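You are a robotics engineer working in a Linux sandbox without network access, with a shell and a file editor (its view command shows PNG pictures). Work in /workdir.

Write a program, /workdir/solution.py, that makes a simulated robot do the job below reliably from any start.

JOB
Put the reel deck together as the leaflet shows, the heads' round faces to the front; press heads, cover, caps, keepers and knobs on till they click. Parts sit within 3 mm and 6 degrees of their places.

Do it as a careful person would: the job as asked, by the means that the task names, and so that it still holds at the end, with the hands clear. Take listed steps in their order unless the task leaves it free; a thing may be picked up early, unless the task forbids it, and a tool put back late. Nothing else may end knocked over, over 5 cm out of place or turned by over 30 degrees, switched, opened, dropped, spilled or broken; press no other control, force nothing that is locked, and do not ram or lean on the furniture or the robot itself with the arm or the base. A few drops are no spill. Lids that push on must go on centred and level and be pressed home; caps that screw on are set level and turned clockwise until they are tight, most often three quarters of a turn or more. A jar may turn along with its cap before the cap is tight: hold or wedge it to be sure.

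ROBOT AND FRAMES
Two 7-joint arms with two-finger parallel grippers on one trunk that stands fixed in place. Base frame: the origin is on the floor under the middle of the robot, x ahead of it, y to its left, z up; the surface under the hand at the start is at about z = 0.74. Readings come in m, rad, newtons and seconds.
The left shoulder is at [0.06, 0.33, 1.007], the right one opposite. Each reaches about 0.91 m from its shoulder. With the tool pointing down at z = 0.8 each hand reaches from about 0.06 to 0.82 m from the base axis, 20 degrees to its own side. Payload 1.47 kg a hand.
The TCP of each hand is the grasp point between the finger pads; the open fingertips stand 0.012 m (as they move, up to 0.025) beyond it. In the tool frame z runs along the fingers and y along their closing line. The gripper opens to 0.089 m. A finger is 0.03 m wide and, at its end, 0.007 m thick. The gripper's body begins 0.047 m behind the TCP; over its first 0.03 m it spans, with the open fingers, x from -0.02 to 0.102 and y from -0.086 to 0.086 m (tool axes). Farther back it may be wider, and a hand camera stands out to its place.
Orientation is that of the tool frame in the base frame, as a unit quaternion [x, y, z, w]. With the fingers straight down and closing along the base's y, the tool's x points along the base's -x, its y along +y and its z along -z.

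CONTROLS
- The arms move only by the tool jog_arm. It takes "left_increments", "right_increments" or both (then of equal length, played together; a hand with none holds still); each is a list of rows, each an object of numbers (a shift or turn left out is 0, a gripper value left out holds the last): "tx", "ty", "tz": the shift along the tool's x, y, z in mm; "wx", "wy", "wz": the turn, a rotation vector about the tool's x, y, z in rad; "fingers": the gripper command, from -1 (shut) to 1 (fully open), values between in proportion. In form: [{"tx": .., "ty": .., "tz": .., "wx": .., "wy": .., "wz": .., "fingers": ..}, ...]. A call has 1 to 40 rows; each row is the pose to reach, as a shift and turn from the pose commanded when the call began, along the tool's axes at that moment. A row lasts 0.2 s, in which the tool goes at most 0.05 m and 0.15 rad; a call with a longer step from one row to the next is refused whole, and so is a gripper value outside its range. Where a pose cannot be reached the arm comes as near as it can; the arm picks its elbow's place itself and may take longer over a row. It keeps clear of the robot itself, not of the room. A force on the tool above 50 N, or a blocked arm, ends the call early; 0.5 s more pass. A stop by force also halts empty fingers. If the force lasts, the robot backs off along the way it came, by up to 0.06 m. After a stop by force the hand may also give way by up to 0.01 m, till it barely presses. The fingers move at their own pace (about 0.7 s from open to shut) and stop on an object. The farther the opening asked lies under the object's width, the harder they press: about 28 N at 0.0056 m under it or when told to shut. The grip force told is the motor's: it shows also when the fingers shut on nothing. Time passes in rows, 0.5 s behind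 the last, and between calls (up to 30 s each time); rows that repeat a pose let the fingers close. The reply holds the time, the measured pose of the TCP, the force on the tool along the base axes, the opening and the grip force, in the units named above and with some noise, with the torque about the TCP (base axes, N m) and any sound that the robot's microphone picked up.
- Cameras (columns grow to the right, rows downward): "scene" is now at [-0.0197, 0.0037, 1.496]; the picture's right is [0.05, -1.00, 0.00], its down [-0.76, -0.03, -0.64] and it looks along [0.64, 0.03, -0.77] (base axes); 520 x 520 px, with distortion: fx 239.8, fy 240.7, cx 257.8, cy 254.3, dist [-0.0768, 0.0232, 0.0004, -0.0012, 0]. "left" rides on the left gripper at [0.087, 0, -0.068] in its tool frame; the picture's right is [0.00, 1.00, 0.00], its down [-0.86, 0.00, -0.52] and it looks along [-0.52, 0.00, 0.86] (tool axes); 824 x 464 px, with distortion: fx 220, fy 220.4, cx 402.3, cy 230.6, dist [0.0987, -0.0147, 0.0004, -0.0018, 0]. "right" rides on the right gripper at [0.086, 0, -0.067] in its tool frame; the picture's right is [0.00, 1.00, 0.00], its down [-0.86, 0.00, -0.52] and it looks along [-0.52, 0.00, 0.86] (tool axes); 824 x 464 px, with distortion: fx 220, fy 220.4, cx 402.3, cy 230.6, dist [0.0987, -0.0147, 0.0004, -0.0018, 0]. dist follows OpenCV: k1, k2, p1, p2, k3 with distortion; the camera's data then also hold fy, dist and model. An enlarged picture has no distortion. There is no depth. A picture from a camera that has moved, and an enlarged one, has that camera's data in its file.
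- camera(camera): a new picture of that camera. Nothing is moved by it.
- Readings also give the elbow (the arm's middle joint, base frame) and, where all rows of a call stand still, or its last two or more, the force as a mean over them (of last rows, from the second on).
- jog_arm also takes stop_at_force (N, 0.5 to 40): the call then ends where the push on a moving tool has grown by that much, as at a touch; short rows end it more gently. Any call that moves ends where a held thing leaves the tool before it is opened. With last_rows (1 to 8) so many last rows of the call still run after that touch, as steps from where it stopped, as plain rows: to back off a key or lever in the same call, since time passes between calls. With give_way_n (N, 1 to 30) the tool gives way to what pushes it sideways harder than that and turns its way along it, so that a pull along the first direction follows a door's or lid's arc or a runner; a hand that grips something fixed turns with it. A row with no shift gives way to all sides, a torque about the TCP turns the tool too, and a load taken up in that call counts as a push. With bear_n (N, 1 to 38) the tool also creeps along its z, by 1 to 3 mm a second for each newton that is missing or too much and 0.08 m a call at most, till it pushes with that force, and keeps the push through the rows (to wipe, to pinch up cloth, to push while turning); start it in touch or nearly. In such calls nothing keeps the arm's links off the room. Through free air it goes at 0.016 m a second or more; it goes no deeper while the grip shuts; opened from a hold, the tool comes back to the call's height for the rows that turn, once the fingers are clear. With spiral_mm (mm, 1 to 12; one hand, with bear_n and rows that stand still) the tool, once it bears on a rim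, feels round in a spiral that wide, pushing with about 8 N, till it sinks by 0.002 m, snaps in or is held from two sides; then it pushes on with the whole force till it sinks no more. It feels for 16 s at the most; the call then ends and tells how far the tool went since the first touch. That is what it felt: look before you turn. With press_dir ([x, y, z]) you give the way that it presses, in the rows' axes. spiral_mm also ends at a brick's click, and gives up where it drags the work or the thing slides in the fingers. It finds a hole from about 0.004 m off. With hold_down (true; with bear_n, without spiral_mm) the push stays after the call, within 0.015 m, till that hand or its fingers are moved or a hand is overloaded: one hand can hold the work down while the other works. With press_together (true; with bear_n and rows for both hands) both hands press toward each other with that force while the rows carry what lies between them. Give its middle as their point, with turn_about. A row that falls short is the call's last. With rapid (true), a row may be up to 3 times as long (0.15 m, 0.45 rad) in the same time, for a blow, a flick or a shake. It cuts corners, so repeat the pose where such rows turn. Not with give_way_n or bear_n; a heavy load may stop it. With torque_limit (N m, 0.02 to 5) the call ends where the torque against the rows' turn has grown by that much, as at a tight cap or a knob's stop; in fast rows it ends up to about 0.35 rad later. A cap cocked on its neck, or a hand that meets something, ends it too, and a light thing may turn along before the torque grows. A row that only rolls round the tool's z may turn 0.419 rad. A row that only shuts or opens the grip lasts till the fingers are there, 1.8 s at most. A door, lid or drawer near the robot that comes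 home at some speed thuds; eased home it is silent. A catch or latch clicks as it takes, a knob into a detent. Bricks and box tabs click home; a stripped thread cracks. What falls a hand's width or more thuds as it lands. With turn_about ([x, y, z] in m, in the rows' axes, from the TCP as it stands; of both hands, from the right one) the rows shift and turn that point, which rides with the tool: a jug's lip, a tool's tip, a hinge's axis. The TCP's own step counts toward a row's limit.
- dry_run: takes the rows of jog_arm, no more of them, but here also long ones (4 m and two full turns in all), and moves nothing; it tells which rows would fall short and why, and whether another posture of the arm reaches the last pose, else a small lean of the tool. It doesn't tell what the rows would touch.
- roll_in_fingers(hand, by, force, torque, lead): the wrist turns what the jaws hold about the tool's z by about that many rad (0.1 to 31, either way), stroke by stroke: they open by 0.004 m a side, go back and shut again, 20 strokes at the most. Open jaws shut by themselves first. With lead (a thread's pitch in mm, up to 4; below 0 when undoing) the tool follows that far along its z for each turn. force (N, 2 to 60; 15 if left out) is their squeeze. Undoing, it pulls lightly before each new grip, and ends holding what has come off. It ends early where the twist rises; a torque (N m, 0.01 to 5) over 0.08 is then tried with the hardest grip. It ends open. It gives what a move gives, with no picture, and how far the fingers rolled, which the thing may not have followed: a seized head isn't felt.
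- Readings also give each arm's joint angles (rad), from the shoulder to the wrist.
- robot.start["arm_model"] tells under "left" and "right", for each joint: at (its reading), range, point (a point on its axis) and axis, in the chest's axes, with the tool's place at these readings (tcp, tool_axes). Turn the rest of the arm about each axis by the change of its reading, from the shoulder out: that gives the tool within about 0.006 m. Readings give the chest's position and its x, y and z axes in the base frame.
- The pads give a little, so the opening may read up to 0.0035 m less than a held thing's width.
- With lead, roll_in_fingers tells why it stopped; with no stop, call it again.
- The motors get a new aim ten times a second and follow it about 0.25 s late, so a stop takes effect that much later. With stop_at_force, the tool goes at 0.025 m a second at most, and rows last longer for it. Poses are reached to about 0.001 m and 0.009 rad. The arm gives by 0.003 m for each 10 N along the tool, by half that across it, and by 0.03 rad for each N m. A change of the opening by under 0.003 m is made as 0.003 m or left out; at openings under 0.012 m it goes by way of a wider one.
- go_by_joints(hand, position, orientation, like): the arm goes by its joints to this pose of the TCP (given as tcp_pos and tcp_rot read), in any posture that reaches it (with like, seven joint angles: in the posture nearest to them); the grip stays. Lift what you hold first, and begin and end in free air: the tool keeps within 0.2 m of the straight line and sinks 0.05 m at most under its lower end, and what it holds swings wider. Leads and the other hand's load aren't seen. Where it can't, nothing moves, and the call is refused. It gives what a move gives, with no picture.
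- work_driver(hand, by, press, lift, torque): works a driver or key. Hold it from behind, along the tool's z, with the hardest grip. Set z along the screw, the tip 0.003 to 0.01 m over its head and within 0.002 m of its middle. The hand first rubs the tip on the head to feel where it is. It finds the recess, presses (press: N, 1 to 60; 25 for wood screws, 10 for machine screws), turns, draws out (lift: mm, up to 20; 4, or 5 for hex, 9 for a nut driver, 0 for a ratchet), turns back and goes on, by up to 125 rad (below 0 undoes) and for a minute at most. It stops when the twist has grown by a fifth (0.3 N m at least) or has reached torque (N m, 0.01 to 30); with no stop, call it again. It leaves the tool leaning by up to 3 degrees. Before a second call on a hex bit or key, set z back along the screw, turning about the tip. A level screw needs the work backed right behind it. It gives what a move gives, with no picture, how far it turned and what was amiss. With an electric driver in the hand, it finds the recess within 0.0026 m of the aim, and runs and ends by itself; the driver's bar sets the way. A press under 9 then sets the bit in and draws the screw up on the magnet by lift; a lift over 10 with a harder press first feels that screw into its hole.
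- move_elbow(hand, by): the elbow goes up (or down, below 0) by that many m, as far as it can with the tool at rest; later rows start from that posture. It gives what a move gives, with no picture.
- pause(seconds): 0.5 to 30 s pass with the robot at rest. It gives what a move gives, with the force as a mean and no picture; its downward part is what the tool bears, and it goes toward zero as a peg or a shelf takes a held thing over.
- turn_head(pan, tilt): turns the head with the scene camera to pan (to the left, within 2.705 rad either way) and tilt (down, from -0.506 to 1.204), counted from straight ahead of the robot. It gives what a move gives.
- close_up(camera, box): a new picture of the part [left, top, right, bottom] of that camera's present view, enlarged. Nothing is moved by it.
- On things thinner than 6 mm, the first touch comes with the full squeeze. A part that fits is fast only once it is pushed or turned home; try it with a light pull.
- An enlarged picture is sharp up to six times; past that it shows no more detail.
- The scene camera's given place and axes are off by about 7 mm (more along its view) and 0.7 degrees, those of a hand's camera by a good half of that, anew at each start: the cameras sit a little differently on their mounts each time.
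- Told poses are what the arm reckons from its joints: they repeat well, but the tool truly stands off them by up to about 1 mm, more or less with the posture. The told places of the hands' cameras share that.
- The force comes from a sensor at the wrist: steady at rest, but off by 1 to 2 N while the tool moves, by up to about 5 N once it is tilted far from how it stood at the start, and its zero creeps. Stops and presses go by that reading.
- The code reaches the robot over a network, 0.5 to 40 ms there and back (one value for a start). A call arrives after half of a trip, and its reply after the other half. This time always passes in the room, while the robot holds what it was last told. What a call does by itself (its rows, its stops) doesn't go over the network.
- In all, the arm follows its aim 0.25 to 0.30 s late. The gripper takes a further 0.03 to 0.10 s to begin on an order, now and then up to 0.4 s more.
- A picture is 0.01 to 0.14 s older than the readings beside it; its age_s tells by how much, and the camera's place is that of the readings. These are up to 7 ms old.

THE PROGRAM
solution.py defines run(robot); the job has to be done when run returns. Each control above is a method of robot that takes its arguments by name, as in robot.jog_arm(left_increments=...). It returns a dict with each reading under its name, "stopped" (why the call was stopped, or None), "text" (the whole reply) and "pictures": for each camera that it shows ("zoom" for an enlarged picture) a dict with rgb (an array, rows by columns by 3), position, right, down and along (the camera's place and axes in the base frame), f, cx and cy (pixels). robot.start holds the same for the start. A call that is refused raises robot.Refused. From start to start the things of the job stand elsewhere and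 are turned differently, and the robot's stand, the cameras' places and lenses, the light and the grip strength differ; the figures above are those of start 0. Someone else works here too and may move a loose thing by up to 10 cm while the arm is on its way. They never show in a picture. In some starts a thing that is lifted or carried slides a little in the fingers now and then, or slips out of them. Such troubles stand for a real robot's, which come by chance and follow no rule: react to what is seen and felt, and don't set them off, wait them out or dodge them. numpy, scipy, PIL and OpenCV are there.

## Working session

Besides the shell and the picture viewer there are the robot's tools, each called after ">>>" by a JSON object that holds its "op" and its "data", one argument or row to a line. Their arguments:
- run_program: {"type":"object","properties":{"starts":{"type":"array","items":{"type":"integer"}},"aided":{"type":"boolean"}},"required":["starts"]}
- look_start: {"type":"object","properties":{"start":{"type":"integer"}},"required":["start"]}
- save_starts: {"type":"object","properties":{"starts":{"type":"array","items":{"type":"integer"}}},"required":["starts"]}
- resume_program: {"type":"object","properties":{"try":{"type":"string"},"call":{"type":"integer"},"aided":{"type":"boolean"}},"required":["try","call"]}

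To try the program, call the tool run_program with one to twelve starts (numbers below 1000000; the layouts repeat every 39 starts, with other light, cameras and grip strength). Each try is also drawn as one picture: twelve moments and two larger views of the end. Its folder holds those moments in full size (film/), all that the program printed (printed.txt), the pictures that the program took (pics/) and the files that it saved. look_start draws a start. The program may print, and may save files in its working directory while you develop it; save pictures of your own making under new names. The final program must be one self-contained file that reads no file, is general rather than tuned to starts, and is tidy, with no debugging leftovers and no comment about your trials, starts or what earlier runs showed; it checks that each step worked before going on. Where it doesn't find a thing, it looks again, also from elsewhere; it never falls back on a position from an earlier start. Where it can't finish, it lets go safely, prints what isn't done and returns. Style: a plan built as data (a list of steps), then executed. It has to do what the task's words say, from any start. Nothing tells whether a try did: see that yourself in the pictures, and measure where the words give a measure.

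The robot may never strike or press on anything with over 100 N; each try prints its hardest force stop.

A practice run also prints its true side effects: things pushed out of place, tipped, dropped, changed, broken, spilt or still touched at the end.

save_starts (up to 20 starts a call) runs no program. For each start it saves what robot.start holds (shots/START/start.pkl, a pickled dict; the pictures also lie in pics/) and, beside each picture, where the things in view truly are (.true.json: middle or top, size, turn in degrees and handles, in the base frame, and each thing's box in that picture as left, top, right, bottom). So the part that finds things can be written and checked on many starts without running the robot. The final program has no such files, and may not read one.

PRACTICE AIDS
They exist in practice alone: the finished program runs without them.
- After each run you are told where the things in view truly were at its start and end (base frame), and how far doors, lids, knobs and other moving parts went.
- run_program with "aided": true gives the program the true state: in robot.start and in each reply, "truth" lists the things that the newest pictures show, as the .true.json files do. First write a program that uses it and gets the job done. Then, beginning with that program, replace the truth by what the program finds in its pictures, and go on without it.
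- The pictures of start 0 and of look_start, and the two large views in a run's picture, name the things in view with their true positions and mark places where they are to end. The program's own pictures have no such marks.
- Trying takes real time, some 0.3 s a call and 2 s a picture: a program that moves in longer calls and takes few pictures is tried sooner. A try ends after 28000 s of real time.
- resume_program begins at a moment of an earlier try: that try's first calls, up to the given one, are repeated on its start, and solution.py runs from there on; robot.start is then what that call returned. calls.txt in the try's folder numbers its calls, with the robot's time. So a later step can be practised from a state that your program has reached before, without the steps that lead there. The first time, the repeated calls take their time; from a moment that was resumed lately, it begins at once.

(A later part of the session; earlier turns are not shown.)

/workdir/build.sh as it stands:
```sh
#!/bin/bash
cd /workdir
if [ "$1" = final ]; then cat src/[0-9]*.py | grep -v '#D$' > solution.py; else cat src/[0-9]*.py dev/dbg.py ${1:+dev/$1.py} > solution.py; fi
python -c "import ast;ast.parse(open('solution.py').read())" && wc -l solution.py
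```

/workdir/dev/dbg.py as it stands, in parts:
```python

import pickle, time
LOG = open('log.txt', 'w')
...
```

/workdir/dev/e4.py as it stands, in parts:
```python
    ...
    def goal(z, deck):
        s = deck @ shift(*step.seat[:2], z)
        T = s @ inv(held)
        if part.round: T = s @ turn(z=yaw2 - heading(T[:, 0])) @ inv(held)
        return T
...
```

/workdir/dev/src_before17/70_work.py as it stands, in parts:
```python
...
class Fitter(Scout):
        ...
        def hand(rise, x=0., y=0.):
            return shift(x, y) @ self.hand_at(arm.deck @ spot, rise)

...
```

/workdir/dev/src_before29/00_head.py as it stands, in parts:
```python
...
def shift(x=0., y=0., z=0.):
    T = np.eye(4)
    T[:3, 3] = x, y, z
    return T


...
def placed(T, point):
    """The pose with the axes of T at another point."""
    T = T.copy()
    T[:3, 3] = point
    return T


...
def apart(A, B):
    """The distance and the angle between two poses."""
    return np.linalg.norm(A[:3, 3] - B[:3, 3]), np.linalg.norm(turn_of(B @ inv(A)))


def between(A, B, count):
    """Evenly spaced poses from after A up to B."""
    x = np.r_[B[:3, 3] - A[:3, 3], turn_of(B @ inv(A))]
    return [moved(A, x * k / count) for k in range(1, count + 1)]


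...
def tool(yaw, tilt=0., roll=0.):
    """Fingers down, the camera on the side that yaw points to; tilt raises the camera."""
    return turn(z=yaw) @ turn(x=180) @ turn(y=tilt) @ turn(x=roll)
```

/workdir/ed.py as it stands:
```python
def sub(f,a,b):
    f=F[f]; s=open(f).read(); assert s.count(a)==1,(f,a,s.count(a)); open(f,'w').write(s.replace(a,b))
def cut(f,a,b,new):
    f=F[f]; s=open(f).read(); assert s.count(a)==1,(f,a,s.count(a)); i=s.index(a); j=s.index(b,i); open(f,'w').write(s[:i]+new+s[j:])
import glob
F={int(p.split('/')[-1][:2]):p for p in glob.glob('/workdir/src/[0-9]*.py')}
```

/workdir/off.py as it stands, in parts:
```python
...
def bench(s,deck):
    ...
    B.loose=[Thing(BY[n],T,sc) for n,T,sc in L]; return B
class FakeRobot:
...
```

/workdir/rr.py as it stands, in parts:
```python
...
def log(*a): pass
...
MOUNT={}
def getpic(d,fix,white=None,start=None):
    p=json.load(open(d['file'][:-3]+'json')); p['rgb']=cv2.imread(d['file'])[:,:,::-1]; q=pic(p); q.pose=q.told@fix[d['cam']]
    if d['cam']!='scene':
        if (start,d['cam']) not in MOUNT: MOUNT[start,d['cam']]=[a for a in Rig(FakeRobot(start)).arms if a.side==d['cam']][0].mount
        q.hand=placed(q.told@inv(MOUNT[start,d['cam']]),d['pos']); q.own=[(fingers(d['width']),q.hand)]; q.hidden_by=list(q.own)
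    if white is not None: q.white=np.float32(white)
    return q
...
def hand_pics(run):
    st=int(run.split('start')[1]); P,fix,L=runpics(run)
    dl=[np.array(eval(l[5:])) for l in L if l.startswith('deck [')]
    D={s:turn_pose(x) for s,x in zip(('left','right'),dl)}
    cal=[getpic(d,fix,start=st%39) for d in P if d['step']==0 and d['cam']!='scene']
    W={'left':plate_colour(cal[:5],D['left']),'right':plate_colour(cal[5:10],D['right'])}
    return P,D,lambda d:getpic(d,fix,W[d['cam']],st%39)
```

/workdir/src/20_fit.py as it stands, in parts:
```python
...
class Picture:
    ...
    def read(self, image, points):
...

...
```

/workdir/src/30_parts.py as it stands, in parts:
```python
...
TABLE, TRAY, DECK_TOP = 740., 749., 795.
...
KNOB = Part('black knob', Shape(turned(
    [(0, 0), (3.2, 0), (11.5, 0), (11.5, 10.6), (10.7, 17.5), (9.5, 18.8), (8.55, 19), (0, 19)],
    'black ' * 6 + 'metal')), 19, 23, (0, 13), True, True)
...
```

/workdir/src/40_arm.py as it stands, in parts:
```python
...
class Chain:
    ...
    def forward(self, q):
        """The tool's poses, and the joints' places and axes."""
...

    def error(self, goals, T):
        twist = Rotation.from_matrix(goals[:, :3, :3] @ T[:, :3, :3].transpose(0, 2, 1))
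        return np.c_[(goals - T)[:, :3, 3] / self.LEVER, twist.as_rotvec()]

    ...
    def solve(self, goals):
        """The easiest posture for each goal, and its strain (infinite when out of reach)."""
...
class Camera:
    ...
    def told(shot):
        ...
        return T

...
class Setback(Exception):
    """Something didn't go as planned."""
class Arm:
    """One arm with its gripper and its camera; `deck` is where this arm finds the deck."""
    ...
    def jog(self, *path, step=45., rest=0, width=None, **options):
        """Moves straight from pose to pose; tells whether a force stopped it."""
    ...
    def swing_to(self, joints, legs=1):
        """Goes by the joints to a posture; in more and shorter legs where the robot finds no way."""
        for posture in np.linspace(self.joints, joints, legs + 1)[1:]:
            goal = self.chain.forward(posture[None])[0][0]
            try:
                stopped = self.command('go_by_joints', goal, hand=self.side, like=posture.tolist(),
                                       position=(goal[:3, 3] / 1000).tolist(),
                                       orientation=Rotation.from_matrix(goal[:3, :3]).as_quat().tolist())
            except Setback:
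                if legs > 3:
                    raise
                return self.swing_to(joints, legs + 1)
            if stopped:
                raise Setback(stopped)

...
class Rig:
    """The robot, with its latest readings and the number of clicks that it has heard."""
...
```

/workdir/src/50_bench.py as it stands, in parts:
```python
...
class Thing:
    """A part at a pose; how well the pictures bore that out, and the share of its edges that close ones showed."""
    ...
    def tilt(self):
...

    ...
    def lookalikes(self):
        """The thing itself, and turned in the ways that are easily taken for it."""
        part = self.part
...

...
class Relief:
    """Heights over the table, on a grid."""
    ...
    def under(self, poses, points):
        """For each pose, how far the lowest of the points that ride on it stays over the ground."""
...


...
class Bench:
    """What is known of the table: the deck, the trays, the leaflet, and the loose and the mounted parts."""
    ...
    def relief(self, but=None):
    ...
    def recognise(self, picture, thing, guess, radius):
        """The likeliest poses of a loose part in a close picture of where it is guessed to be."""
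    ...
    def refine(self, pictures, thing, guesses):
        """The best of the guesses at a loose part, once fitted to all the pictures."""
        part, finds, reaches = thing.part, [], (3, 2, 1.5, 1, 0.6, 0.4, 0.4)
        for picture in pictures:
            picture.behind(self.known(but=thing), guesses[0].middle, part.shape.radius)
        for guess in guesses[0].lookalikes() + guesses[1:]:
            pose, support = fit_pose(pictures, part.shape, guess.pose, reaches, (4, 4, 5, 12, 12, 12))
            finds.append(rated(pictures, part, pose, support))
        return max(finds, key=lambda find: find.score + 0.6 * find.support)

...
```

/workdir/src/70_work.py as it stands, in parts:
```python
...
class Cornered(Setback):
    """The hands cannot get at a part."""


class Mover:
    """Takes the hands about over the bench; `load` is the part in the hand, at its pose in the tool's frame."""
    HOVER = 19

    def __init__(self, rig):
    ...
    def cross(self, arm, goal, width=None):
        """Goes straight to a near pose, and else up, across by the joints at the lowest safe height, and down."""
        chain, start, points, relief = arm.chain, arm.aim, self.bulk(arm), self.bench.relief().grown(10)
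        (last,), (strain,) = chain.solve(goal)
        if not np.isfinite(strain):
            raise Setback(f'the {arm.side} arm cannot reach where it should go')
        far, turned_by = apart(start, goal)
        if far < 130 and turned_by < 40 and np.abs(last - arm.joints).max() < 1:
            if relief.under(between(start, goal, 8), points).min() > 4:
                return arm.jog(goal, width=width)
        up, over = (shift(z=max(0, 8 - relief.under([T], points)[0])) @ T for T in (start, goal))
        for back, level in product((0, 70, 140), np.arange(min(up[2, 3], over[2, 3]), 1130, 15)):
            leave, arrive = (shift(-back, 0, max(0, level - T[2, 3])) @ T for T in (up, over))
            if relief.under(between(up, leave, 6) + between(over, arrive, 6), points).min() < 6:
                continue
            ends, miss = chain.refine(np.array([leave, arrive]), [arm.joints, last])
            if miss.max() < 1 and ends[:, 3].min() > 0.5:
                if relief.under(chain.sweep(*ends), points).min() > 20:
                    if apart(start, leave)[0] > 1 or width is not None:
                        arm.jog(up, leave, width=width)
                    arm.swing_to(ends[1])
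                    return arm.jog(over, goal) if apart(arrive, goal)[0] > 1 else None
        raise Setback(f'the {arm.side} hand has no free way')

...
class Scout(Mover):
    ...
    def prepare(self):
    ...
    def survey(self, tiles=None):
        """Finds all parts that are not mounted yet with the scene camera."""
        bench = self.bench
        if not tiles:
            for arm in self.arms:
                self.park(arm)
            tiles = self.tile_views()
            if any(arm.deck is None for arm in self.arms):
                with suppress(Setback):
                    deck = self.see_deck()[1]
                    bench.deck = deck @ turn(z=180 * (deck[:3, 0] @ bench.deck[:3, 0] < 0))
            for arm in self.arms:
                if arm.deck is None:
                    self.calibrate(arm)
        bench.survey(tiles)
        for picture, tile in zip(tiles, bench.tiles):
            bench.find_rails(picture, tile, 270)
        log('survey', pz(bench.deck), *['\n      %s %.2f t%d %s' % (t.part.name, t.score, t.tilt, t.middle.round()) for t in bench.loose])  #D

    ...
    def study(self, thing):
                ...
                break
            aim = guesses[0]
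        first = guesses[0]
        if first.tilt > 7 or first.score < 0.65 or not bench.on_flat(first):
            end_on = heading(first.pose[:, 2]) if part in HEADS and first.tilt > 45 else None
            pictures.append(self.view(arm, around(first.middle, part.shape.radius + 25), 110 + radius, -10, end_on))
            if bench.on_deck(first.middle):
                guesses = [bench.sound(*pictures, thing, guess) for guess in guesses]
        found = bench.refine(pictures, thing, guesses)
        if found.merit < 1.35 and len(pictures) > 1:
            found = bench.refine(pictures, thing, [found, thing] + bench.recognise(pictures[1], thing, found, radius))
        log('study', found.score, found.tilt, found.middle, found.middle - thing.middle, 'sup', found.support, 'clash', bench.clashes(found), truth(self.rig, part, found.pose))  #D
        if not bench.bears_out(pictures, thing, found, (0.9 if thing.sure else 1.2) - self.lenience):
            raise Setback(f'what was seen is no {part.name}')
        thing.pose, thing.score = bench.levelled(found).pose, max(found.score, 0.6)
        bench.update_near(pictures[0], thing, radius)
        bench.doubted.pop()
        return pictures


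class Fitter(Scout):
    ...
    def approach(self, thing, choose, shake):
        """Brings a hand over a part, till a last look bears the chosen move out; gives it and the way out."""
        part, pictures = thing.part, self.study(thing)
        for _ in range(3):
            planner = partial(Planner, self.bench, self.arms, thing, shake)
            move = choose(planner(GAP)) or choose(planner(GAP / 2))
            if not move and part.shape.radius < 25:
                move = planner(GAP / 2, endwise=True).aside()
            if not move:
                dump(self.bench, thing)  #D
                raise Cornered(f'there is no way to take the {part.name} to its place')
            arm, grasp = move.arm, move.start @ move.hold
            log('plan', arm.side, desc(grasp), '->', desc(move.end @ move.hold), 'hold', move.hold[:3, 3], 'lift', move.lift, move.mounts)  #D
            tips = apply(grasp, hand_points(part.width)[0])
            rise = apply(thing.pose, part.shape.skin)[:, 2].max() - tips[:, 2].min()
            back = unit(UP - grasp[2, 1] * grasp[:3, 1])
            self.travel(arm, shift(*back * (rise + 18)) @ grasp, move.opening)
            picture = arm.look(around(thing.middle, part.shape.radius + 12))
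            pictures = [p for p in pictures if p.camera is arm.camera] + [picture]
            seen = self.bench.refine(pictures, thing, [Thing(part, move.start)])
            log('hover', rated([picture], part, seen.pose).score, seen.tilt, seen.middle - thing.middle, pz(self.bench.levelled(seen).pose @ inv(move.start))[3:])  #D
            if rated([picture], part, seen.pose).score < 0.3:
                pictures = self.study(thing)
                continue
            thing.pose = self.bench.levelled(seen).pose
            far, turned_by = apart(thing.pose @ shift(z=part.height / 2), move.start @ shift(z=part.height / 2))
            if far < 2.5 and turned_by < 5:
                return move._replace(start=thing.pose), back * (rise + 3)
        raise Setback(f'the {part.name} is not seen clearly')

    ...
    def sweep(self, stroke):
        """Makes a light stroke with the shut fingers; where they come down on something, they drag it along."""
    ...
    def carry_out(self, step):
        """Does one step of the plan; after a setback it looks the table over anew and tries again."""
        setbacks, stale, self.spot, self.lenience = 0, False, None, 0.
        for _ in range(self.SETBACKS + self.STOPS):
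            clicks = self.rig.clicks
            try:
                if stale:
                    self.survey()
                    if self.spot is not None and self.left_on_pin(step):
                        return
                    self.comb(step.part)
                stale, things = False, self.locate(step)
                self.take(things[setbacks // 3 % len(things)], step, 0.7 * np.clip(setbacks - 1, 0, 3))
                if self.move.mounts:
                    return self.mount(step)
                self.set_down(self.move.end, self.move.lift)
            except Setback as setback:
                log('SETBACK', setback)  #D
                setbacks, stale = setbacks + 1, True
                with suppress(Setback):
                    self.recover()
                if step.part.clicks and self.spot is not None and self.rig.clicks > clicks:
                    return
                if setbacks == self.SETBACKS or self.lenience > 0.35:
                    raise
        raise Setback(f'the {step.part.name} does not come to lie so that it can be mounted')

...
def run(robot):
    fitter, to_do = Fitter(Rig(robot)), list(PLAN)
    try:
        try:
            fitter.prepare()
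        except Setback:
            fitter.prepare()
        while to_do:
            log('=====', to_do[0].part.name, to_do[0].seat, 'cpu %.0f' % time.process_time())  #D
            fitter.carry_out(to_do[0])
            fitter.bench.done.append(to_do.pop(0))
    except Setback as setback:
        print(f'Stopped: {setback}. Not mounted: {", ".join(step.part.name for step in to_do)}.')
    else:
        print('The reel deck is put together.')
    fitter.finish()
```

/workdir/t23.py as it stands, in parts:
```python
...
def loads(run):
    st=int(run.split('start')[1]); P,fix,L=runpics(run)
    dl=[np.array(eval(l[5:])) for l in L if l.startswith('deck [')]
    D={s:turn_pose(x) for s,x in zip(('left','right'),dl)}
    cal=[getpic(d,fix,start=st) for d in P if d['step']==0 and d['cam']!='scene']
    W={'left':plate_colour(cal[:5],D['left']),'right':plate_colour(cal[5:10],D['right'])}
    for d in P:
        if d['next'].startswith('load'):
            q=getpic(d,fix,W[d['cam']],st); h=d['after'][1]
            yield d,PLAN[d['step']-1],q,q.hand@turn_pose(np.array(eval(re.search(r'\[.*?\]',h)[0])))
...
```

```bash
cd /workdir; cat > e31.py <<'EOF'
exec(open('ed.py').read())
sub(40,'''    def error(self, goals, T):''','''    def strays(self, first, last):
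        """Whether the tool bows out or sinks so far between two postures that the robot may choose another way."""
        way = self.forward(np.linspace(first, last, 15))[0][:, :3, 3]
        bow = np.linalg.norm(way - np.linspace(way[0], way[-1], len(way)), axis=1).max()
        return bow > 150 or way[:, 2].min() < way[[0, -1], 2].min() - 30

    def error(self, goals, T):''')
sub(40,'''        """Goes by the joints to a posture; in more and shorter legs where the robot finds no way."""
        for posture in np.linspace(self.joints, joints, legs + 1)[1:]:
''','''        """Goes by the joints to a posture, in legs so short that the robot keeps to the direct way."""
        postures = np.linspace(self.joints, joints, legs + 1)
        if legs < 6 and any(map(self.chain.strays, postures, postures[1:])):
            return self.swing_to(joints, legs + 1)
        for posture in postures[1:]:
''')
sub(40,"                if legs > 3:","                if legs > 6:")
sub(70,"chain.sweep(*ends), points).min() > 20:","chain.sweep(*ends), points).min() > (20 if self.load else 40):")
sub(50,'''        for guess in guesses[0].lookalikes() + guesses[1:]:
''','''        for guess in guesses:
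''')
sub(70,'''        found = bench.refine(pictures, thing, guesses)
''','''        found = bench.refine(pictures, thing, guesses[0].lookalikes() + guesses[1:])
''')
sub(70,'''            found = bench.refine(pictures, thing, [found, thing] + bench.recognise(pictures[1], thing, found, radius))
''','''            guesses = found.lookalikes() + [thing] + bench.recognise(pictures[1], thing, found, radius)
            found = bench.refine(pictures, thing, guesses)
''')
sub(70,'''            pictures = [p for p in pictures if p.camera is arm.camera] + [picture]
            seen = self.bench.refine(pictures, thing, [Thing(part, move.start)])
''','''            pictures.append(picture)
            seen = self.bench.refine(pictures, thing, Thing(part, move.start).lookalikes())
            if any(other.camera is not arm.camera for other in pictures):
                seen = self.bench.refine([own for own in pictures if own.camera is arm.camera], thing, [seen])
''')
EOF
python e31.py; grep -n "refine(" src/*.py | grep -v chain; cat > t49.py <<'EOF'
exec(open('rr.py').read())
import rr_new
EOF
python - <<'EOF'
import re
s=open('/workdir/rr.py').read()
if 'q.told=q.hand@' not in s:
    s=s.replace("d['pos']); q.own=","d['pos']); q.told=q.hand@MOUNT[start,d['cam']]; q.pose=q.told@fix[d['cam']]; q.own=").replace("start=st%39)","start=st)").replace("W[d['cam']],st%39)","W[d['cam']],st)")
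    open('/workdir/rr.py','w').write(s)
EOF
cat > t49.py <<'EOF'
exec(open('rr.py').read())
P,D,get=hand_pics('031_start62')
ds=[d for d in P if d['step']==17 and d['cam']!='scene']
for k,d in enumerate(ds[:9]): print(k,d['cam'],d['next'][:50])
b=Bench(D['left']); b.ground=Relief(TRAY)
for study,hov in ((0,1),(0,3),(4,5),(4,7)):
    th=Thing(KNOB,shift(599.2,317.8,749.2)); b.loose=[th]; ps=[get(ds[study]),get(ds[hov])]
    one=b.refine(ps[1:],th,th.lookalikes())
    s=b.refine(ps,th,th.lookalikes()); print('alone',round(one.tilt),'both',round(s.tilt),[ '%.2f'%(x.score+.6*x.support) for x in (b.refine(ps,th,[g]) for g in th.lookalikes())],end=' ')
    s=b.refine(ps[1:],th,[s]); print(s.tilt.round(1),s.middle,round(s.score,2))
EOF
python t49.py
```

```text
src/40_arm.py:59:    def refine(self, goals, q, steps=30):
src/40_arm.py:95:            q, miss = self.refine(goals, q)
src/50_bench.py:430:    def refine(self, pictures, thing, guesses):
src/70_work.py:241:        found = bench.refine(pictures, thing, guesses[0].lookalikes() + guesses[1:])
src/70_work.py:244:            found = bench.refine(pictures, thing, guesses)
src/70_work.py:312:            seen = self.bench.refine(pictures, thing, Thing(part, move.start).lookalikes())
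src/70_work.py:314:                seen = self.bench.refine([own for own in pictures if own.camera is arm.camera], thing, [seen])
0 left guesses 0.71/2 0.71/2 0.69/9 0.69/9 0.68/9 0.66/10
1 right hover 0.63 178.17 [0.63, -0.25, -2.0] [114.75, 138
2 right hover 0.73 1.59 [-0.13, -0.33, 1.02] [-118.32, -13
3 right hover 0.66 179.81 [0.29, 0.05, -4.03] [121.24, 133
4 left guesses 0.75/3 0.73/2 0.62/26 0.61/26 0.60/25 0.59
5 right hover 0.67 178.92 [1.0, -0.88, -2.51] [91.08, 155.
6 right hover 0.72 0.74 [0.12, -0.41, 0.22] [105.76, 145.6
7 right hover 0.64 178.42 [0.34, 0.15, -4.81] [118.82, 135
8 left guesses 0.73/1 0.73/3 0.72/9 0.71/9 0.71/9 0.70/11
alone 179 both 3 ['0.89', '0.80'] 1.0 [599.75 317.22 760.05] 0.51
alone 177 both 3 ['0.89', '0.82'] 1.7 [599.64 317.52 760.28] 0.51
alone 1 both 4 ['0.90', '0.84'] 1.4 [599.74 317.01 759.59] 0.57
alone 178 both 2 ['0.90', '0.83'] 3.7 [599.61 316.96 759.79] 0.56
```

```bash
cd /workdir; cat > e32.py <<'EOF'
exec(open('ed.py').read())
cut(70,"        for back, level in product((0, 70, 140)","        raise Setback(f'the {arm.side} hand has no free way')","""        levels = np.arange(min(up[2, 3], over[2, 3]), 1130, 15)
        for margin, back, level in product((20,) if self.load else (40, 20), (0, 70, 140), levels):
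            leave, arrive = (shift(-back, 0, max(0, level - T[2, 3])) @ T for T in (up, over))
            if relief.under(between(up, leave, 6) + between(over, arrive, 6), points).min() < 6:
                continue
            ends, miss = chain.refine(np.array([leave, arrive]), [arm.joints, last])
            if miss.max() < 1 and ends[:, 3].min() > 0.5 and relief.under(chain.sweep(*ends), points).min() > margin:
                if apart(start, leave)[0] > 1 or width is not None:
                    arm.jog(up, leave, width=width)
                arm.swing_to(ends[1])
                return arm.jog(over, goal) if apart(arrive, goal)[0] > 1 else None
""")
sub(70,'''    """The hands cannot get at a part."""

''','''    """The hands cannot get at a part."""


# A picture or a plan that cannot be worked out is met like any other setback.
TROUBLES = (Setback, ValueError, IndexError, cv2.error)

''')
sub(70,'''            except Setback as setback:
                log('SETBACK', setback)  #D
                setbacks, stale = setbacks + 1, True
                with suppress(Setback):''','''            except TROUBLES:
                log('SETBACK', *([sys.exception()] if isinstance(sys.exception(), Setback) else ['CRASH', traceback.format_exc()]))  #D
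                setbacks, stale = setbacks + 1, True
                with suppress(*TROUBLES):''')
sub(70,'''            with suppress(Setback):
                action()''','''            with suppress(*TROUBLES):
                action()''')
sub(70,'''        try:
            fitter.prepare()
        except Setback:
            fitter.prepare()''','''        try:
            fitter.prepare()
        except TROUBLES:
            fitter.prepare()''')
sub(70,'''    except Setback as setback:
        print(f'Stopped: {setback}.''','''    except TROUBLES as trouble:
        print(f'Stopped: {trouble}.''')
EOF
python e32.py; sed -i 's/^import pickle, time$/import pickle, time, sys, traceback/' dev/dbg.py; cat > t50.py <<'EOF'
exec(open('rr.py').read())
rig=Rig(FakeRobot(62)); arm=rig.arms[1]; ch=arm.chain
state={'q':ch.solve(arm.home)[0][0]}
Arm.joints=property(lambda s:state['q'])
def command(control,goal,**k): state['q']=np.array(k['like']); print(goal[:3,3])
arm.command=command
arm.swing_to(ch.solve(placed(tool(52,19),[495,335,845]))[0][0]); print()
arm.swing_to(ch.solve(placed(tool(0,19),[595,135,845]))[0][0])
EOF
python t50.py; ./build.sh
```

```text
[ 667.86 -255.41 1034.39]
[495. 335. 845.]

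[595. 135. 845.]
2123 solution.py
```

>>> {"op": "run_program", "data": {
  "starts": [62,43,47,60],
  "aided": true
}}

```text
start 62: the program ran to its end; ended at 995 s after 611 calls; force stops 0; side effects: none; picture: runs/033_start62/film.png
truly, at the start (base frame, m): reel deck middle [0.652, -0.098, 0.792], turned 101.0 degrees; reel platter middle [0.818, 0.21, 0.746], turned -111.0 degrees; full reel middle [0.7, 0.265, 0.76], turned -90.0 degrees; guide roller middle [0.644, 0.137, 0.756], turned -18.0 degrees; reel platter middle [0.735, -0.33, 0.755], turned -90.0 degrees; empty reel middle [0.7, -0.465, 0.76], turned -90.0 degrees; guide roller middle [0.57, 0.141, 0.756], turned 85.0 degrees; pinch roller middle [0.53, 0.127, 0.756], turned -4.0 degrees; reel keeper middle [0.543, 0.321, 0.758], turned -106.0 degrees; black knob middle [0.599, 0.318, 0.758], turned 37.0 degrees; reel keeper middle [0.513, -0.325, 0.758], turned -85.0 degrees; black knob middle [0.495, 0.336, 0.758], turned 31.0 degrees; roller cap middle [0.545, 0.264, 0.755], turned 121.0 degrees; roller cap middle [0.644, 0.098, 0.755], turned -40.0 degrees; roller cap middle [0.659, 0.178, 0.755], turned 176.0 degrees; erase head middle [0.58, -0.47, 0.758], turned 55.0 degrees
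truly, at the end (base frame, m): reel deck middle [0.652, -0.098, 0.792], turned 101.0 degrees; reel platter middle [0.597, -0.032, 0.803], turned -141.0 degrees; full reel middle [0.625, -0.18, 0.82], turned -18.0 degrees; guide roller middle [0.719, -0.211, 0.814], turned -45.0 degrees; reel platter middle [0.625, -0.179, 0.803], turned -68.0 degrees; empty reel middle [0.597, -0.032, 0.82], turned -43.0 degrees; guide roller middle [0.673, 0.032, 0.814], turned 154.0 degrees; pinch roller middle [0.717, 0.004, 0.814], turned -144.0 degrees; reel keeper middle [0.597, -0.032, 0.843], turned 4.0 degrees; black knob middle [0.763, -0.203, 0.807], turned 47.0 degrees; reel keeper middle [0.625, -0.179, 0.843], turned -127.0 degrees; black knob middle [0.717, 0.045, 0.807], turned 126.0 degrees; roller cap middle [0.673, 0.032, 0.828], turned -41.0 degrees; roller cap middle [0.717, 0.004, 0.828], turned 107.0 degrees; roller cap middle [0.719, -0.212, 0.828], turned -131.0 degrees; erase head middle [0.716, -0.122, 0.81], turned 100.0 degrees
The reel deck is put together.

start 43: the program ran to its end; ended at 1016 s after 617 calls; force stops 0; side effects: none; picture: runs/033_start43/film.png
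truly, at the start (base frame, m): reel deck middle [0.617, 0.106, 0.792], turned -96.0 degrees; reel platter middle [0.837, 0.374, 0.746], turned -145.0 degrees; full reel middle [0.7, 0.465, 0.76], turned -90.0 degrees; guide roller middle [0.571, 0.503, 0.756], turned -64.0 degrees; reel platter middle [0.735, -0.129, 0.755], turned -88.0 degrees; empty reel middle [0.705, -0.265, 0.76], turned -88.0 degrees; guide roller middle [0.541, 0.385, 0.756], turned -34.0 degrees; pinch roller middle [0.487, 0.302, 0.756], turned 166.0 degrees; reel keeper middle [0.618, 0.329, 0.758], turned 57.0 degrees; black knob middle [0.587, 0.381, 0.758], turned 52.0 degrees; reel keeper middle [0.475, -0.135, 0.758], turned -156.0 degrees; black knob middle [0.489, 0.481, 0.758], turned 92.0 degrees; roller cap middle [0.499, 0.436, 0.755], turned -69.0 degrees; roller cap middle [0.598, 0.434, 0.755], turned -2.0 degrees; roller cap middle [0.529, 0.577, 0.746], turned 125.0 degrees; erase head middle [0.586, -0.288, 0.758], turned -79.0 degrees
truly, at the end (base frame, m): reel deck middle [0.617, 0.106, 0.792], turned -96.0 degrees; reel platter middle [0.666, 0.177, 0.803], turned -175.0 degrees; full reel middle [0.666, 0.176, 0.82], turned -153.0 degrees; guide roller middle [0.559, -0.012, 0.814], turned 15.0 degrees; reel platter middle [0.651, 0.028, 0.803], turned -155.0 degrees; empty reel middle [0.651, 0.028, 0.82], turned 33.0 degrees; guide roller middle [0.585, 0.234, 0.814], turned 153.0 degrees; pinch roller middle [0.525, 0.027, 0.814], turned -56.0 degrees; reel keeper middle [0.666, 0.177, 0.843], turned 73.0 degrees; black knob middle [0.54, 0.239, 0.807], turned 152.0 degrees; reel keeper middle [0.651, 0.027, 0.843], turned -52.0 degrees; black knob middle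 [0.514, -0.013, 0.807], turned 54.0 degrees; roller cap middle [0.525, 0.027, 0.828], turned -87.0 degrees; roller cap middle [0.585, 0.234, 0.828], turned 41.0 degrees; roller cap middle [0.559, -0.012, 0.828], turned -72.0 degrees; erase head middle [0.562, 0.148, 0.81], turned -96.0 degrees
The reel deck is put together.

start 47: the program ran to its end; ended at 853 s after 529 calls; force stops 0; side effects: none; picture: runs/033_start47/film.png
truly, at the start (base frame, m): reel deck middle [0.646, 0.114, 0.792], turned -91.0 degrees; reel platter middle [0.735, 0.33, 0.755], turned -90.0 degrees; full reel middle [0.714, 0.468, 0.76], turned 95.0 degrees; guide roller middle [0.644, 0.362, 0.756], turned 79.0 degrees; reel platter middle [0.735, -0.13, 0.755], turned -90.0 degrees; empty reel middle [0.7, -0.265, 0.76], turned -90.0 degrees; guide roller middle [0.58, 0.385, 0.756], turned -90.0 degrees; pinch roller middle [0.489, 0.343, 0.756], turned 15.0 degrees; reel keeper middle [0.655, 0.325, 0.758], turned -90.0 degrees; black knob middle [0.597, 0.443, 0.758], turned 56.0 degrees; reel keeper middle [0.516, -0.153, 0.758], turned 2.0 degrees; black knob middle [0.591, 0.541, 0.758], turned 152.0 degrees; roller cap middle [0.532, 0.419, 0.755], turned 5.0 degrees; roller cap middle [0.518, 0.517, 0.755], turned -134.0 degrees; roller cap middle [0.577, 0.351, 0.755], turned 169.0 degrees; erase head middle [0.585, -0.281, 0.758], turned 6.0 degrees
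truly, at the end (base frame, m): reel deck middle [0.646, 0.114, 0.792], turned -91.0 degrees; reel platter middle [0.69, 0.188, 0.803], turned 163.0 degrees; full reel middle [0.689, 0.188, 0.82], turned -36.0 degrees; guide roller middle [0.603, 0.239, 0.814], turned -37.0 degrees; reel platter middle [0.686, 0.039, 0.803], turned -49.0 degrees; empty reel middle [0.686, 0.039, 0.82], turned -60.0 degrees; guide roller middle [0.599, -0.009, 0.814], turned 146.0 degrees; pinch roller middle [0.562, 0.028, 0.814], turned -52.0 degrees; reel keeper middle [0.69, 0.188, 0.843], turned 146.0 degrees; black knob middle [0.558, 0.24, 0.807], turned -69.0 degrees; reel keeper middle [0.687, 0.038, 0.843], turned -144.0 degrees; black knob middle [0.554, -0.013, 0.807], turned 111.0 degrees; roller cap middle [0.603, 0.239, 0.828], turned -112.0 degrees; roller cap middle [0.599, -0.009, 0.828], turned 61.0 degrees; roller cap middle [0.561, 0.028, 0.828], turned 143.0 degrees; erase head middle [0.589, 0.152, 0.81], turned -91.0 degrees
The reel deck is put together.

start 60: the program ran to its end; ended at 950 s after 578 calls; force stops 0; side effects: none; picture: runs/033_start60/film.png
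truly, at the start (base frame, m): reel deck middle [0.71, -0.05, 0.792], turned -90.0 degrees; reel platter middle [0.753, 0.158, 0.755], turned -147.0 degrees; full reel middle [0.782, 0.348, 0.76], turned -65.0 degrees; guide roller middle [0.645, 0.182, 0.756], turned -130.0 degrees; reel platter middle [0.778, -0.276, 0.755], turned 115.0 degrees; empty reel middle [0.743, -0.404, 0.76], turned -83.0 degrees; guide roller middle [0.66, 0.403, 0.756], turned -107.0 degrees; pinch roller middle [0.565, 0.223, 0.756], turned 168.0 degrees; reel keeper middle [0.559, 0.308, 0.758], turned -150.0 degrees; black knob middle [0.548, 0.402, 0.758], turned 165.0 degrees; reel keeper middle [0.531, -0.251, 0.758], turned 13.0 degrees; black knob middle [0.657, 0.27, 0.758], turned 27.0 degrees; roller cap middle [0.685, 0.171, 0.755], turned -64.0 degrees; roller cap middle [0.594, 0.38, 0.755], turned 128.0 degrees; roller cap middle [0.617, 0.267, 0.755], turned 92.0 degrees; erase head middle [0.621, -0.399, 0.765], turned -83.0 degrees
truly, at the end (base frame, m): reel deck middle [0.71, -0.05, 0.792], turned -90.0 degrees; reel platter middle [0.752, 0.024, 0.803], turned -142.0 degrees; full reel middle [0.752, 0.024, 0.82], turned -98.0 degrees; guide roller middle [0.665, 0.074, 0.814], turned -147.0 degrees; empty reel middle [0.752, -0.125, 0.82], turned -64.0 degrees; guide roller middle [0.665, -0.174, 0.814], turned 67.0 degrees; pinch roller middle [0.627, -0.138, 0.814], turned 10.0 degrees; reel keeper middle [0.752, 0.025, 0.843], turned 11.0 degrees; black knob middle [0.62, -0.179, 0.807], turned -99.0 degrees; reel keeper middle [0.752, -0.125, 0.843], turned 119.0 degrees; black knob middle [0.62, 0.074, 0.807], turned -79.0 degrees; roller cap middle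 [0.627, -0.138, 0.828], turned -120.0 degrees; roller cap middle [0.665, -0.174, 0.828], turned -169.0 degrees; roller cap middle [0.665, 0.074, 0.828], turned -59.0 degrees; head cover middle [0.652, -0.05, 0.824], turned -90.0 degrees
The reel deck is put together.
```

```bash
cd /workdir; ls; ls runs | tail -20; cat build.sh; python dig.py runs/033_start* 2>&1 | tail -80
```

```text
__pycache__
ba.py
build.sh
cal0.pkl
cal1.pkl
cal10.pkl
cal2.pkl
cal3.pkl
dev
dig.py
e19.py
e19b.py
e20.py
e21.py
e22.py
e23.py
e24.py
e25.py
e26.py
e27.py
e28.py
e29.py
e30.py
e31.py
e32.py
ed.py
hA.pkl
hB.pkl
log.txt
m1.py
m2.py
m3.py
m4.py
m5.py
mc1.pkl
mc2.pkl
mont.py
o1.txt
o2.txt
od.py
off.py
pics
pp.py
rr.py
runs
sA.pkl
sB.pkl
sC.pkl
sH.pkl
sI.pkl
seg.py
shots
solution.py
sp.py
sp2.py
sp3.py
src
st.py
start0
t1.py
t10.py
t11.py
t12.py
t13.py
t14.py
t15.py
t16.py
t17.py
t18.py
t19.py
t2.py
t20.py
t21.py
t22.py
t23.py
t24.py
t25.py
t26.py
t27.py
t28.py
t29.py
t3.py
t30.py
t31.py
t32.py
t33.py
t34.py
t35.py
t36.py
t37.py
t38.py
t39.py
t4.py
t40.py
t41.py
t42.py
t43.py
t44.py
t45.py
t46.py
t47.py
t48.py
t49.py
t5.py
t50.py
t6.py
t7.py
t8.py
t9.py
v
024_start62
025_start59
026_start42
026_start48
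026_start56
026_start61
027_start42
028_start42
030_start44
030_start46
030_start50
030_start58
031_start39
031_start53
031_start62
031_start64
033_start43
033_start47
033_start60
033_start62
#!/bin/bash
cd /workdir
if [ "$1" = final ]; then cat src/[0-9]*.py | grep -v '#D$' > solution.py; else cat src/[0-9]*.py dev/dbg.py ${1:+dev/$1.py} > solution.py; fi
python -c "import ast;ast.parse(open('solution.py').read())" && wc -l solution.py
## runs/033_start43
 S
erase hea: Pr[t50>t-39]stop Pr[t0>t0] L1.06[-0.1,0.5]/.77 f6.2 <snap> SP[-0.8,-0.4,0.0]
record he: Pr[t0>t0] L0.89[-0.2,-0.4]/.72 f9.4 <snap> SP[-1.0,-2.4,1.9]
play head: Pr[t0>t0] L1.03[-0.1,0.5]/.65 f6.4 <snap> SP[0.1,0.9,-0.2]
head cove: Pr[t4>t0]stop Pr[t0>t0] L1.25[-0.1,0.0]/.56 f-0.2 ps-0.67 <snap> pr-1.78
pinch rol: Pl[t0>t0] L1.17[-0.7,0.2]/.54 f-0.3
guide rol: Pl[t0>t0] !!the held thing left the tool; the commanded pose!! S pin0.27 Pl[t0>t0] L1.00[-0.4,0.0]/.61 f22.0 SP[-0.2,0.2,-0.6]
guide rol: Pl[t0>t0] L1.06[-0.0,-0.5]/.57 f-0.4
roller ca: Pl[t0>t0] L0.77[0.1,-0.5]/.64 f1.1 <snap> ps-0.50
roller ca: Pl[t0>t0] L1.04[-0.5,0.1]/.63 f1.0 <snap> ps-0.30
roller ca: Pl[t59>t-9]stop Pl[t-9>t59]stop Pl[t-4>t59]stop Pl[t0>t0] Pl[t0>t0] L0.68[-1.0,0.6]/.55 f7.1 <snap> SP[-0.9,0.9,-1.4]
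reel plat: Pl[t20>t19] L1.07[-0.1,-0.3] f0.4
reel plat: Pr[t0>t0] L1.12[-0.2,-0.3]/.58 f0.1
full reel: Pl[t0>t0] !!the held thing left the tool; the commanded pose!! S pin0.29 Pl[t0>t0] L1.04[0.2,0.3]/.63 f-0.3
empty ree: Pr[t0>t0] L1.05[0.4,0.1]/.58 f0.2
reel keep: Pl[t0>t0] L0.81[0.0,-0.5] SLID/.69 f1.6 <snap> ps-0.62
reel keep: Pr[t0>t0] L0.85[-0.5,0.1]/.63 f10.0 <snap> SP[-1.0,-0.3,-0.2]
black kno: Pl[t0>t0] L1.01[1.3,-1.1]/.39 f-0.8 <snap> ps-2.37
black kno: Pl[t0>t0] L1.11[0.4,-0.0]/.69 f10.7 <snap> SP[-0.5,0.3,-0.4]
## runs/033_start47
 S
erase hea: Pr[t-30>t59]stop Pr[t10>t10] L1.15[-0.1,0.1]/.67 f7.6 SP[-1.2,0.2,4.5] <snap> ps0.28
record he: Pr[t0>t0] L1.01[-0.0,-0.0]/.72 f7.3 SP[-1.4,-0.0,4.6] <snap> ps0.50
play head: Pr[t0>t0] L0.38[0.4,0.3] SLID/.65 f5.0 <snap> ps-1.64
head cove: Pr[t4>t0]stop Pr[t0>t0] L1.16[-0.0,0.2]/.58 f5.2 ps-0.39 <snap> pr-0.58
pinch rol: Pl[t0>t0] Pl[t0>t0] L1.05[-0.2,-0.1]/.58 f-0.4
guide rol: Pl[t0>t0] L1.10[0.0,0.0]/.62 f-0.7
guide rol: Pl[t0>t0] L0.96[-0.2,0.1]/.63 f-0.2
roller ca: Pl[t0>t0] L0.75[-0.3,-0.6]/.62 f0.8 <snap> ps-0.40
roller ca: Pl[t0>t0] L0.86[-0.5,0.2]/.60 f0.8 <snap> ps-0.60
roller ca: Pl[t0>t0] L0.70[-0.5,0.9]/.53 f0.9 <snap> ps-0.60
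reel plat: Pl[t0>t0] L1.13[0.3,-0.1]/.68 f40.1 SP[0.2,-0.4,-0.7]
reel plat: Pr[t10>t9] L1.20[0.2,0.1]/.68 f0.1
full reel: Pl[t0>t0] L1.03[-0.2,0.2]/.64 f-0.1
empty ree: Pr[t9>t9] L1.06[0.5,0.2]/.62 f-0.3
reel keep: Pl[t0>t0] L0.87[-0.6,-0.3]/.67 f1.1 <snap> ps-0.20
reel keep: Pr[t-10>t-9] L0.80[0.6,-0.4]/.69 f1.5 <snap> ps0.09
black kno: Pl[t0>t0] L1.09[-0.9,0.6]/.69 f10.8 <snap> SP[-0.8,0.5,-0.7]
black kno: Pl[t0>t0] L1.05[-0.3,-0.6]/.68 f11.1 <snap> SP[-0.3,-0.6,-0.3]
## runs/033_start60
 S
erase hea: Pr[t0>t0] L1.06[-0.2,0.9]/.78 f7.0 <snap> SP[-1.1,-0.6,0.8]
record he: Pr[t0>t0] L1.10[0.1,0.2]/.74 f6.7 <snap> SP[-0.9,-0.5,0.2]
play head: Pr[t-8>t-10]stop Pr[t-28>t59]stop Pr[t0>t0] L1.02[0.2,-0.0]/.69 f7.4 <snap> SP[-1.1,0.1,1.0]
head cove: Pr[t-3>t0]stop Pr[t0>t0] L1.17[-0.1,-0.1]/.61 f8.8 SP[-0.0,0.3,-0.6] ps-0.90 <snap> pr-1.57
pinch rol: Pl[t-10>t-9] L1.23[0.4,-0.0]/.58 f-0.6
guide rol: Pl[t0>t0] L1.10[0.7,0.1]/.62 f-0.3
guide rol: Pl[t19>t19] L0.66[-0.1,0.3]/.64 f-0.6
roller ca: Pl[t10>t9] L0.85[-0.2,0.5]/.62 f0.8 <snap> ps-0.50
roller ca: Pl[t0>t0] L0.90[0.4,0.6]/.65 f0.3 <snap> ps-0.70
roller ca: Pl[t30>t29] L0.86[-0.0,0.4]/.53 f1.0 <snap> ps-0.30
reel plat: Pl[t20>t19] L1.12[0.0,0.1]/.78 f0.3
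reel plat: Pr[t9>t9] L1.15[0.0,0.2]/.69 f0.1
full reel: Pl[t20>t19] L1.01[0.9,-0.3]/.47 f-0.1
empty ree: Pr[t10>t9] L1.08[0.4,0.3]/.68 f-0.2
reel keep: Pl[t-20>t-19] !!the reel keeper is not where it was seen!! S Pl[t-19>t-19] L0.94[0.6,0.7]/.68 f10.1 <snap> SP[1.1,0.6,-0.6]
reel keep: Pr[t10>t9] L0.93[-0.2,0.2]/.71 f1.1 <snap> ps-0.21
black kno: Pl[t0>t0] L1.08[0.4,0.0]/.60 f1.1 <snap> ps-0.28
black kno: Pl[t-20>t-19] L1.13[-0.1,-0.2]/.52 f9.8 <snap> SP[-0.7,0.4,-0.5]
## runs/033_start62
 S
erase hea: Pr[t-29>t59]stop Pr[t60>t-29]stop OOR ref Pr[t0>t0] L1.00[0.3,0.2]/.72 f7.1 <snap> SP[0.0,0.5,0.5]
record he: Pr[t0>t0] L1.02[-0.0,-0.1]/.72 f6.5 <snap> SP[-1.5,-0.9,0.0]
play head: Pr[t0>t0] L1.04[0.2,-0.3]/.63 f6.0 <snap> SP[-1.4,-0.8,-0.1]
head cove: Pr[t-4>t0]stop Pr[t0>t0] L1.17[0.1,-0.7]/.53 f-0.5 ps-0.98 <snap> pr-1.77
pinch rol: Pl[t-20>t-19] L1.30[-0.1,0.1]/.55 f-0.2
guide rol: Pr[t9>t9] L0.69[0.3,-0.2]/.56 f-0.2
guide rol: Pl[t0>t0] L0.90[0.4,0.4]/.62 f0.0
roller ca: Pl[t-20>t-19] L0.74[0.3,0.0]/.58 f1.0 <snap> ps-0.30
roller ca: Pr[t29>t29] L0.89[0.2,0.0]/.74 f0.7 <snap> ps-0.80
roller ca: Pl[t0>t0] L0.83[0.3,0.7]/.61 f0.8 <snap> ps-0.49
reel plat: Pr[t0>t0] !!the held thing left the tool; the commanded pose!! S pin0.00 Pr[t0>t0] L1.13[0.3,0.5]/.55 f0.4
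reel plat: Pl[t20>t19] L1.15[0.4,-0.2]/.76 f0.3
full reel: Pl[t20>t20] L1.02[0.1,0.0]/.67 f0.2
empty ree: Pr[t0>t0] L1.02[0.1,0.2]/.63 f-0.1
reel keep: Pr[t0>t0] L0.87[0.4,-0.4]/.65 f6.1 <snap> ps0.00
reel keep: Pl[t0>t0] L0.97[-1.0,-0.4]/.69 f0.6 <snap> ps-0.50
black kno: Pr[t39>t39] L1.00[0.2,-0.1] f0.1 <snap> ps-1.48
black kno: Pl[t-9>t-10] L1.05[-0.1,-0.1]/.47 f11.3 SP[-0.0,0.2,0.8] ps0.50 <snap> pr-0.39
```

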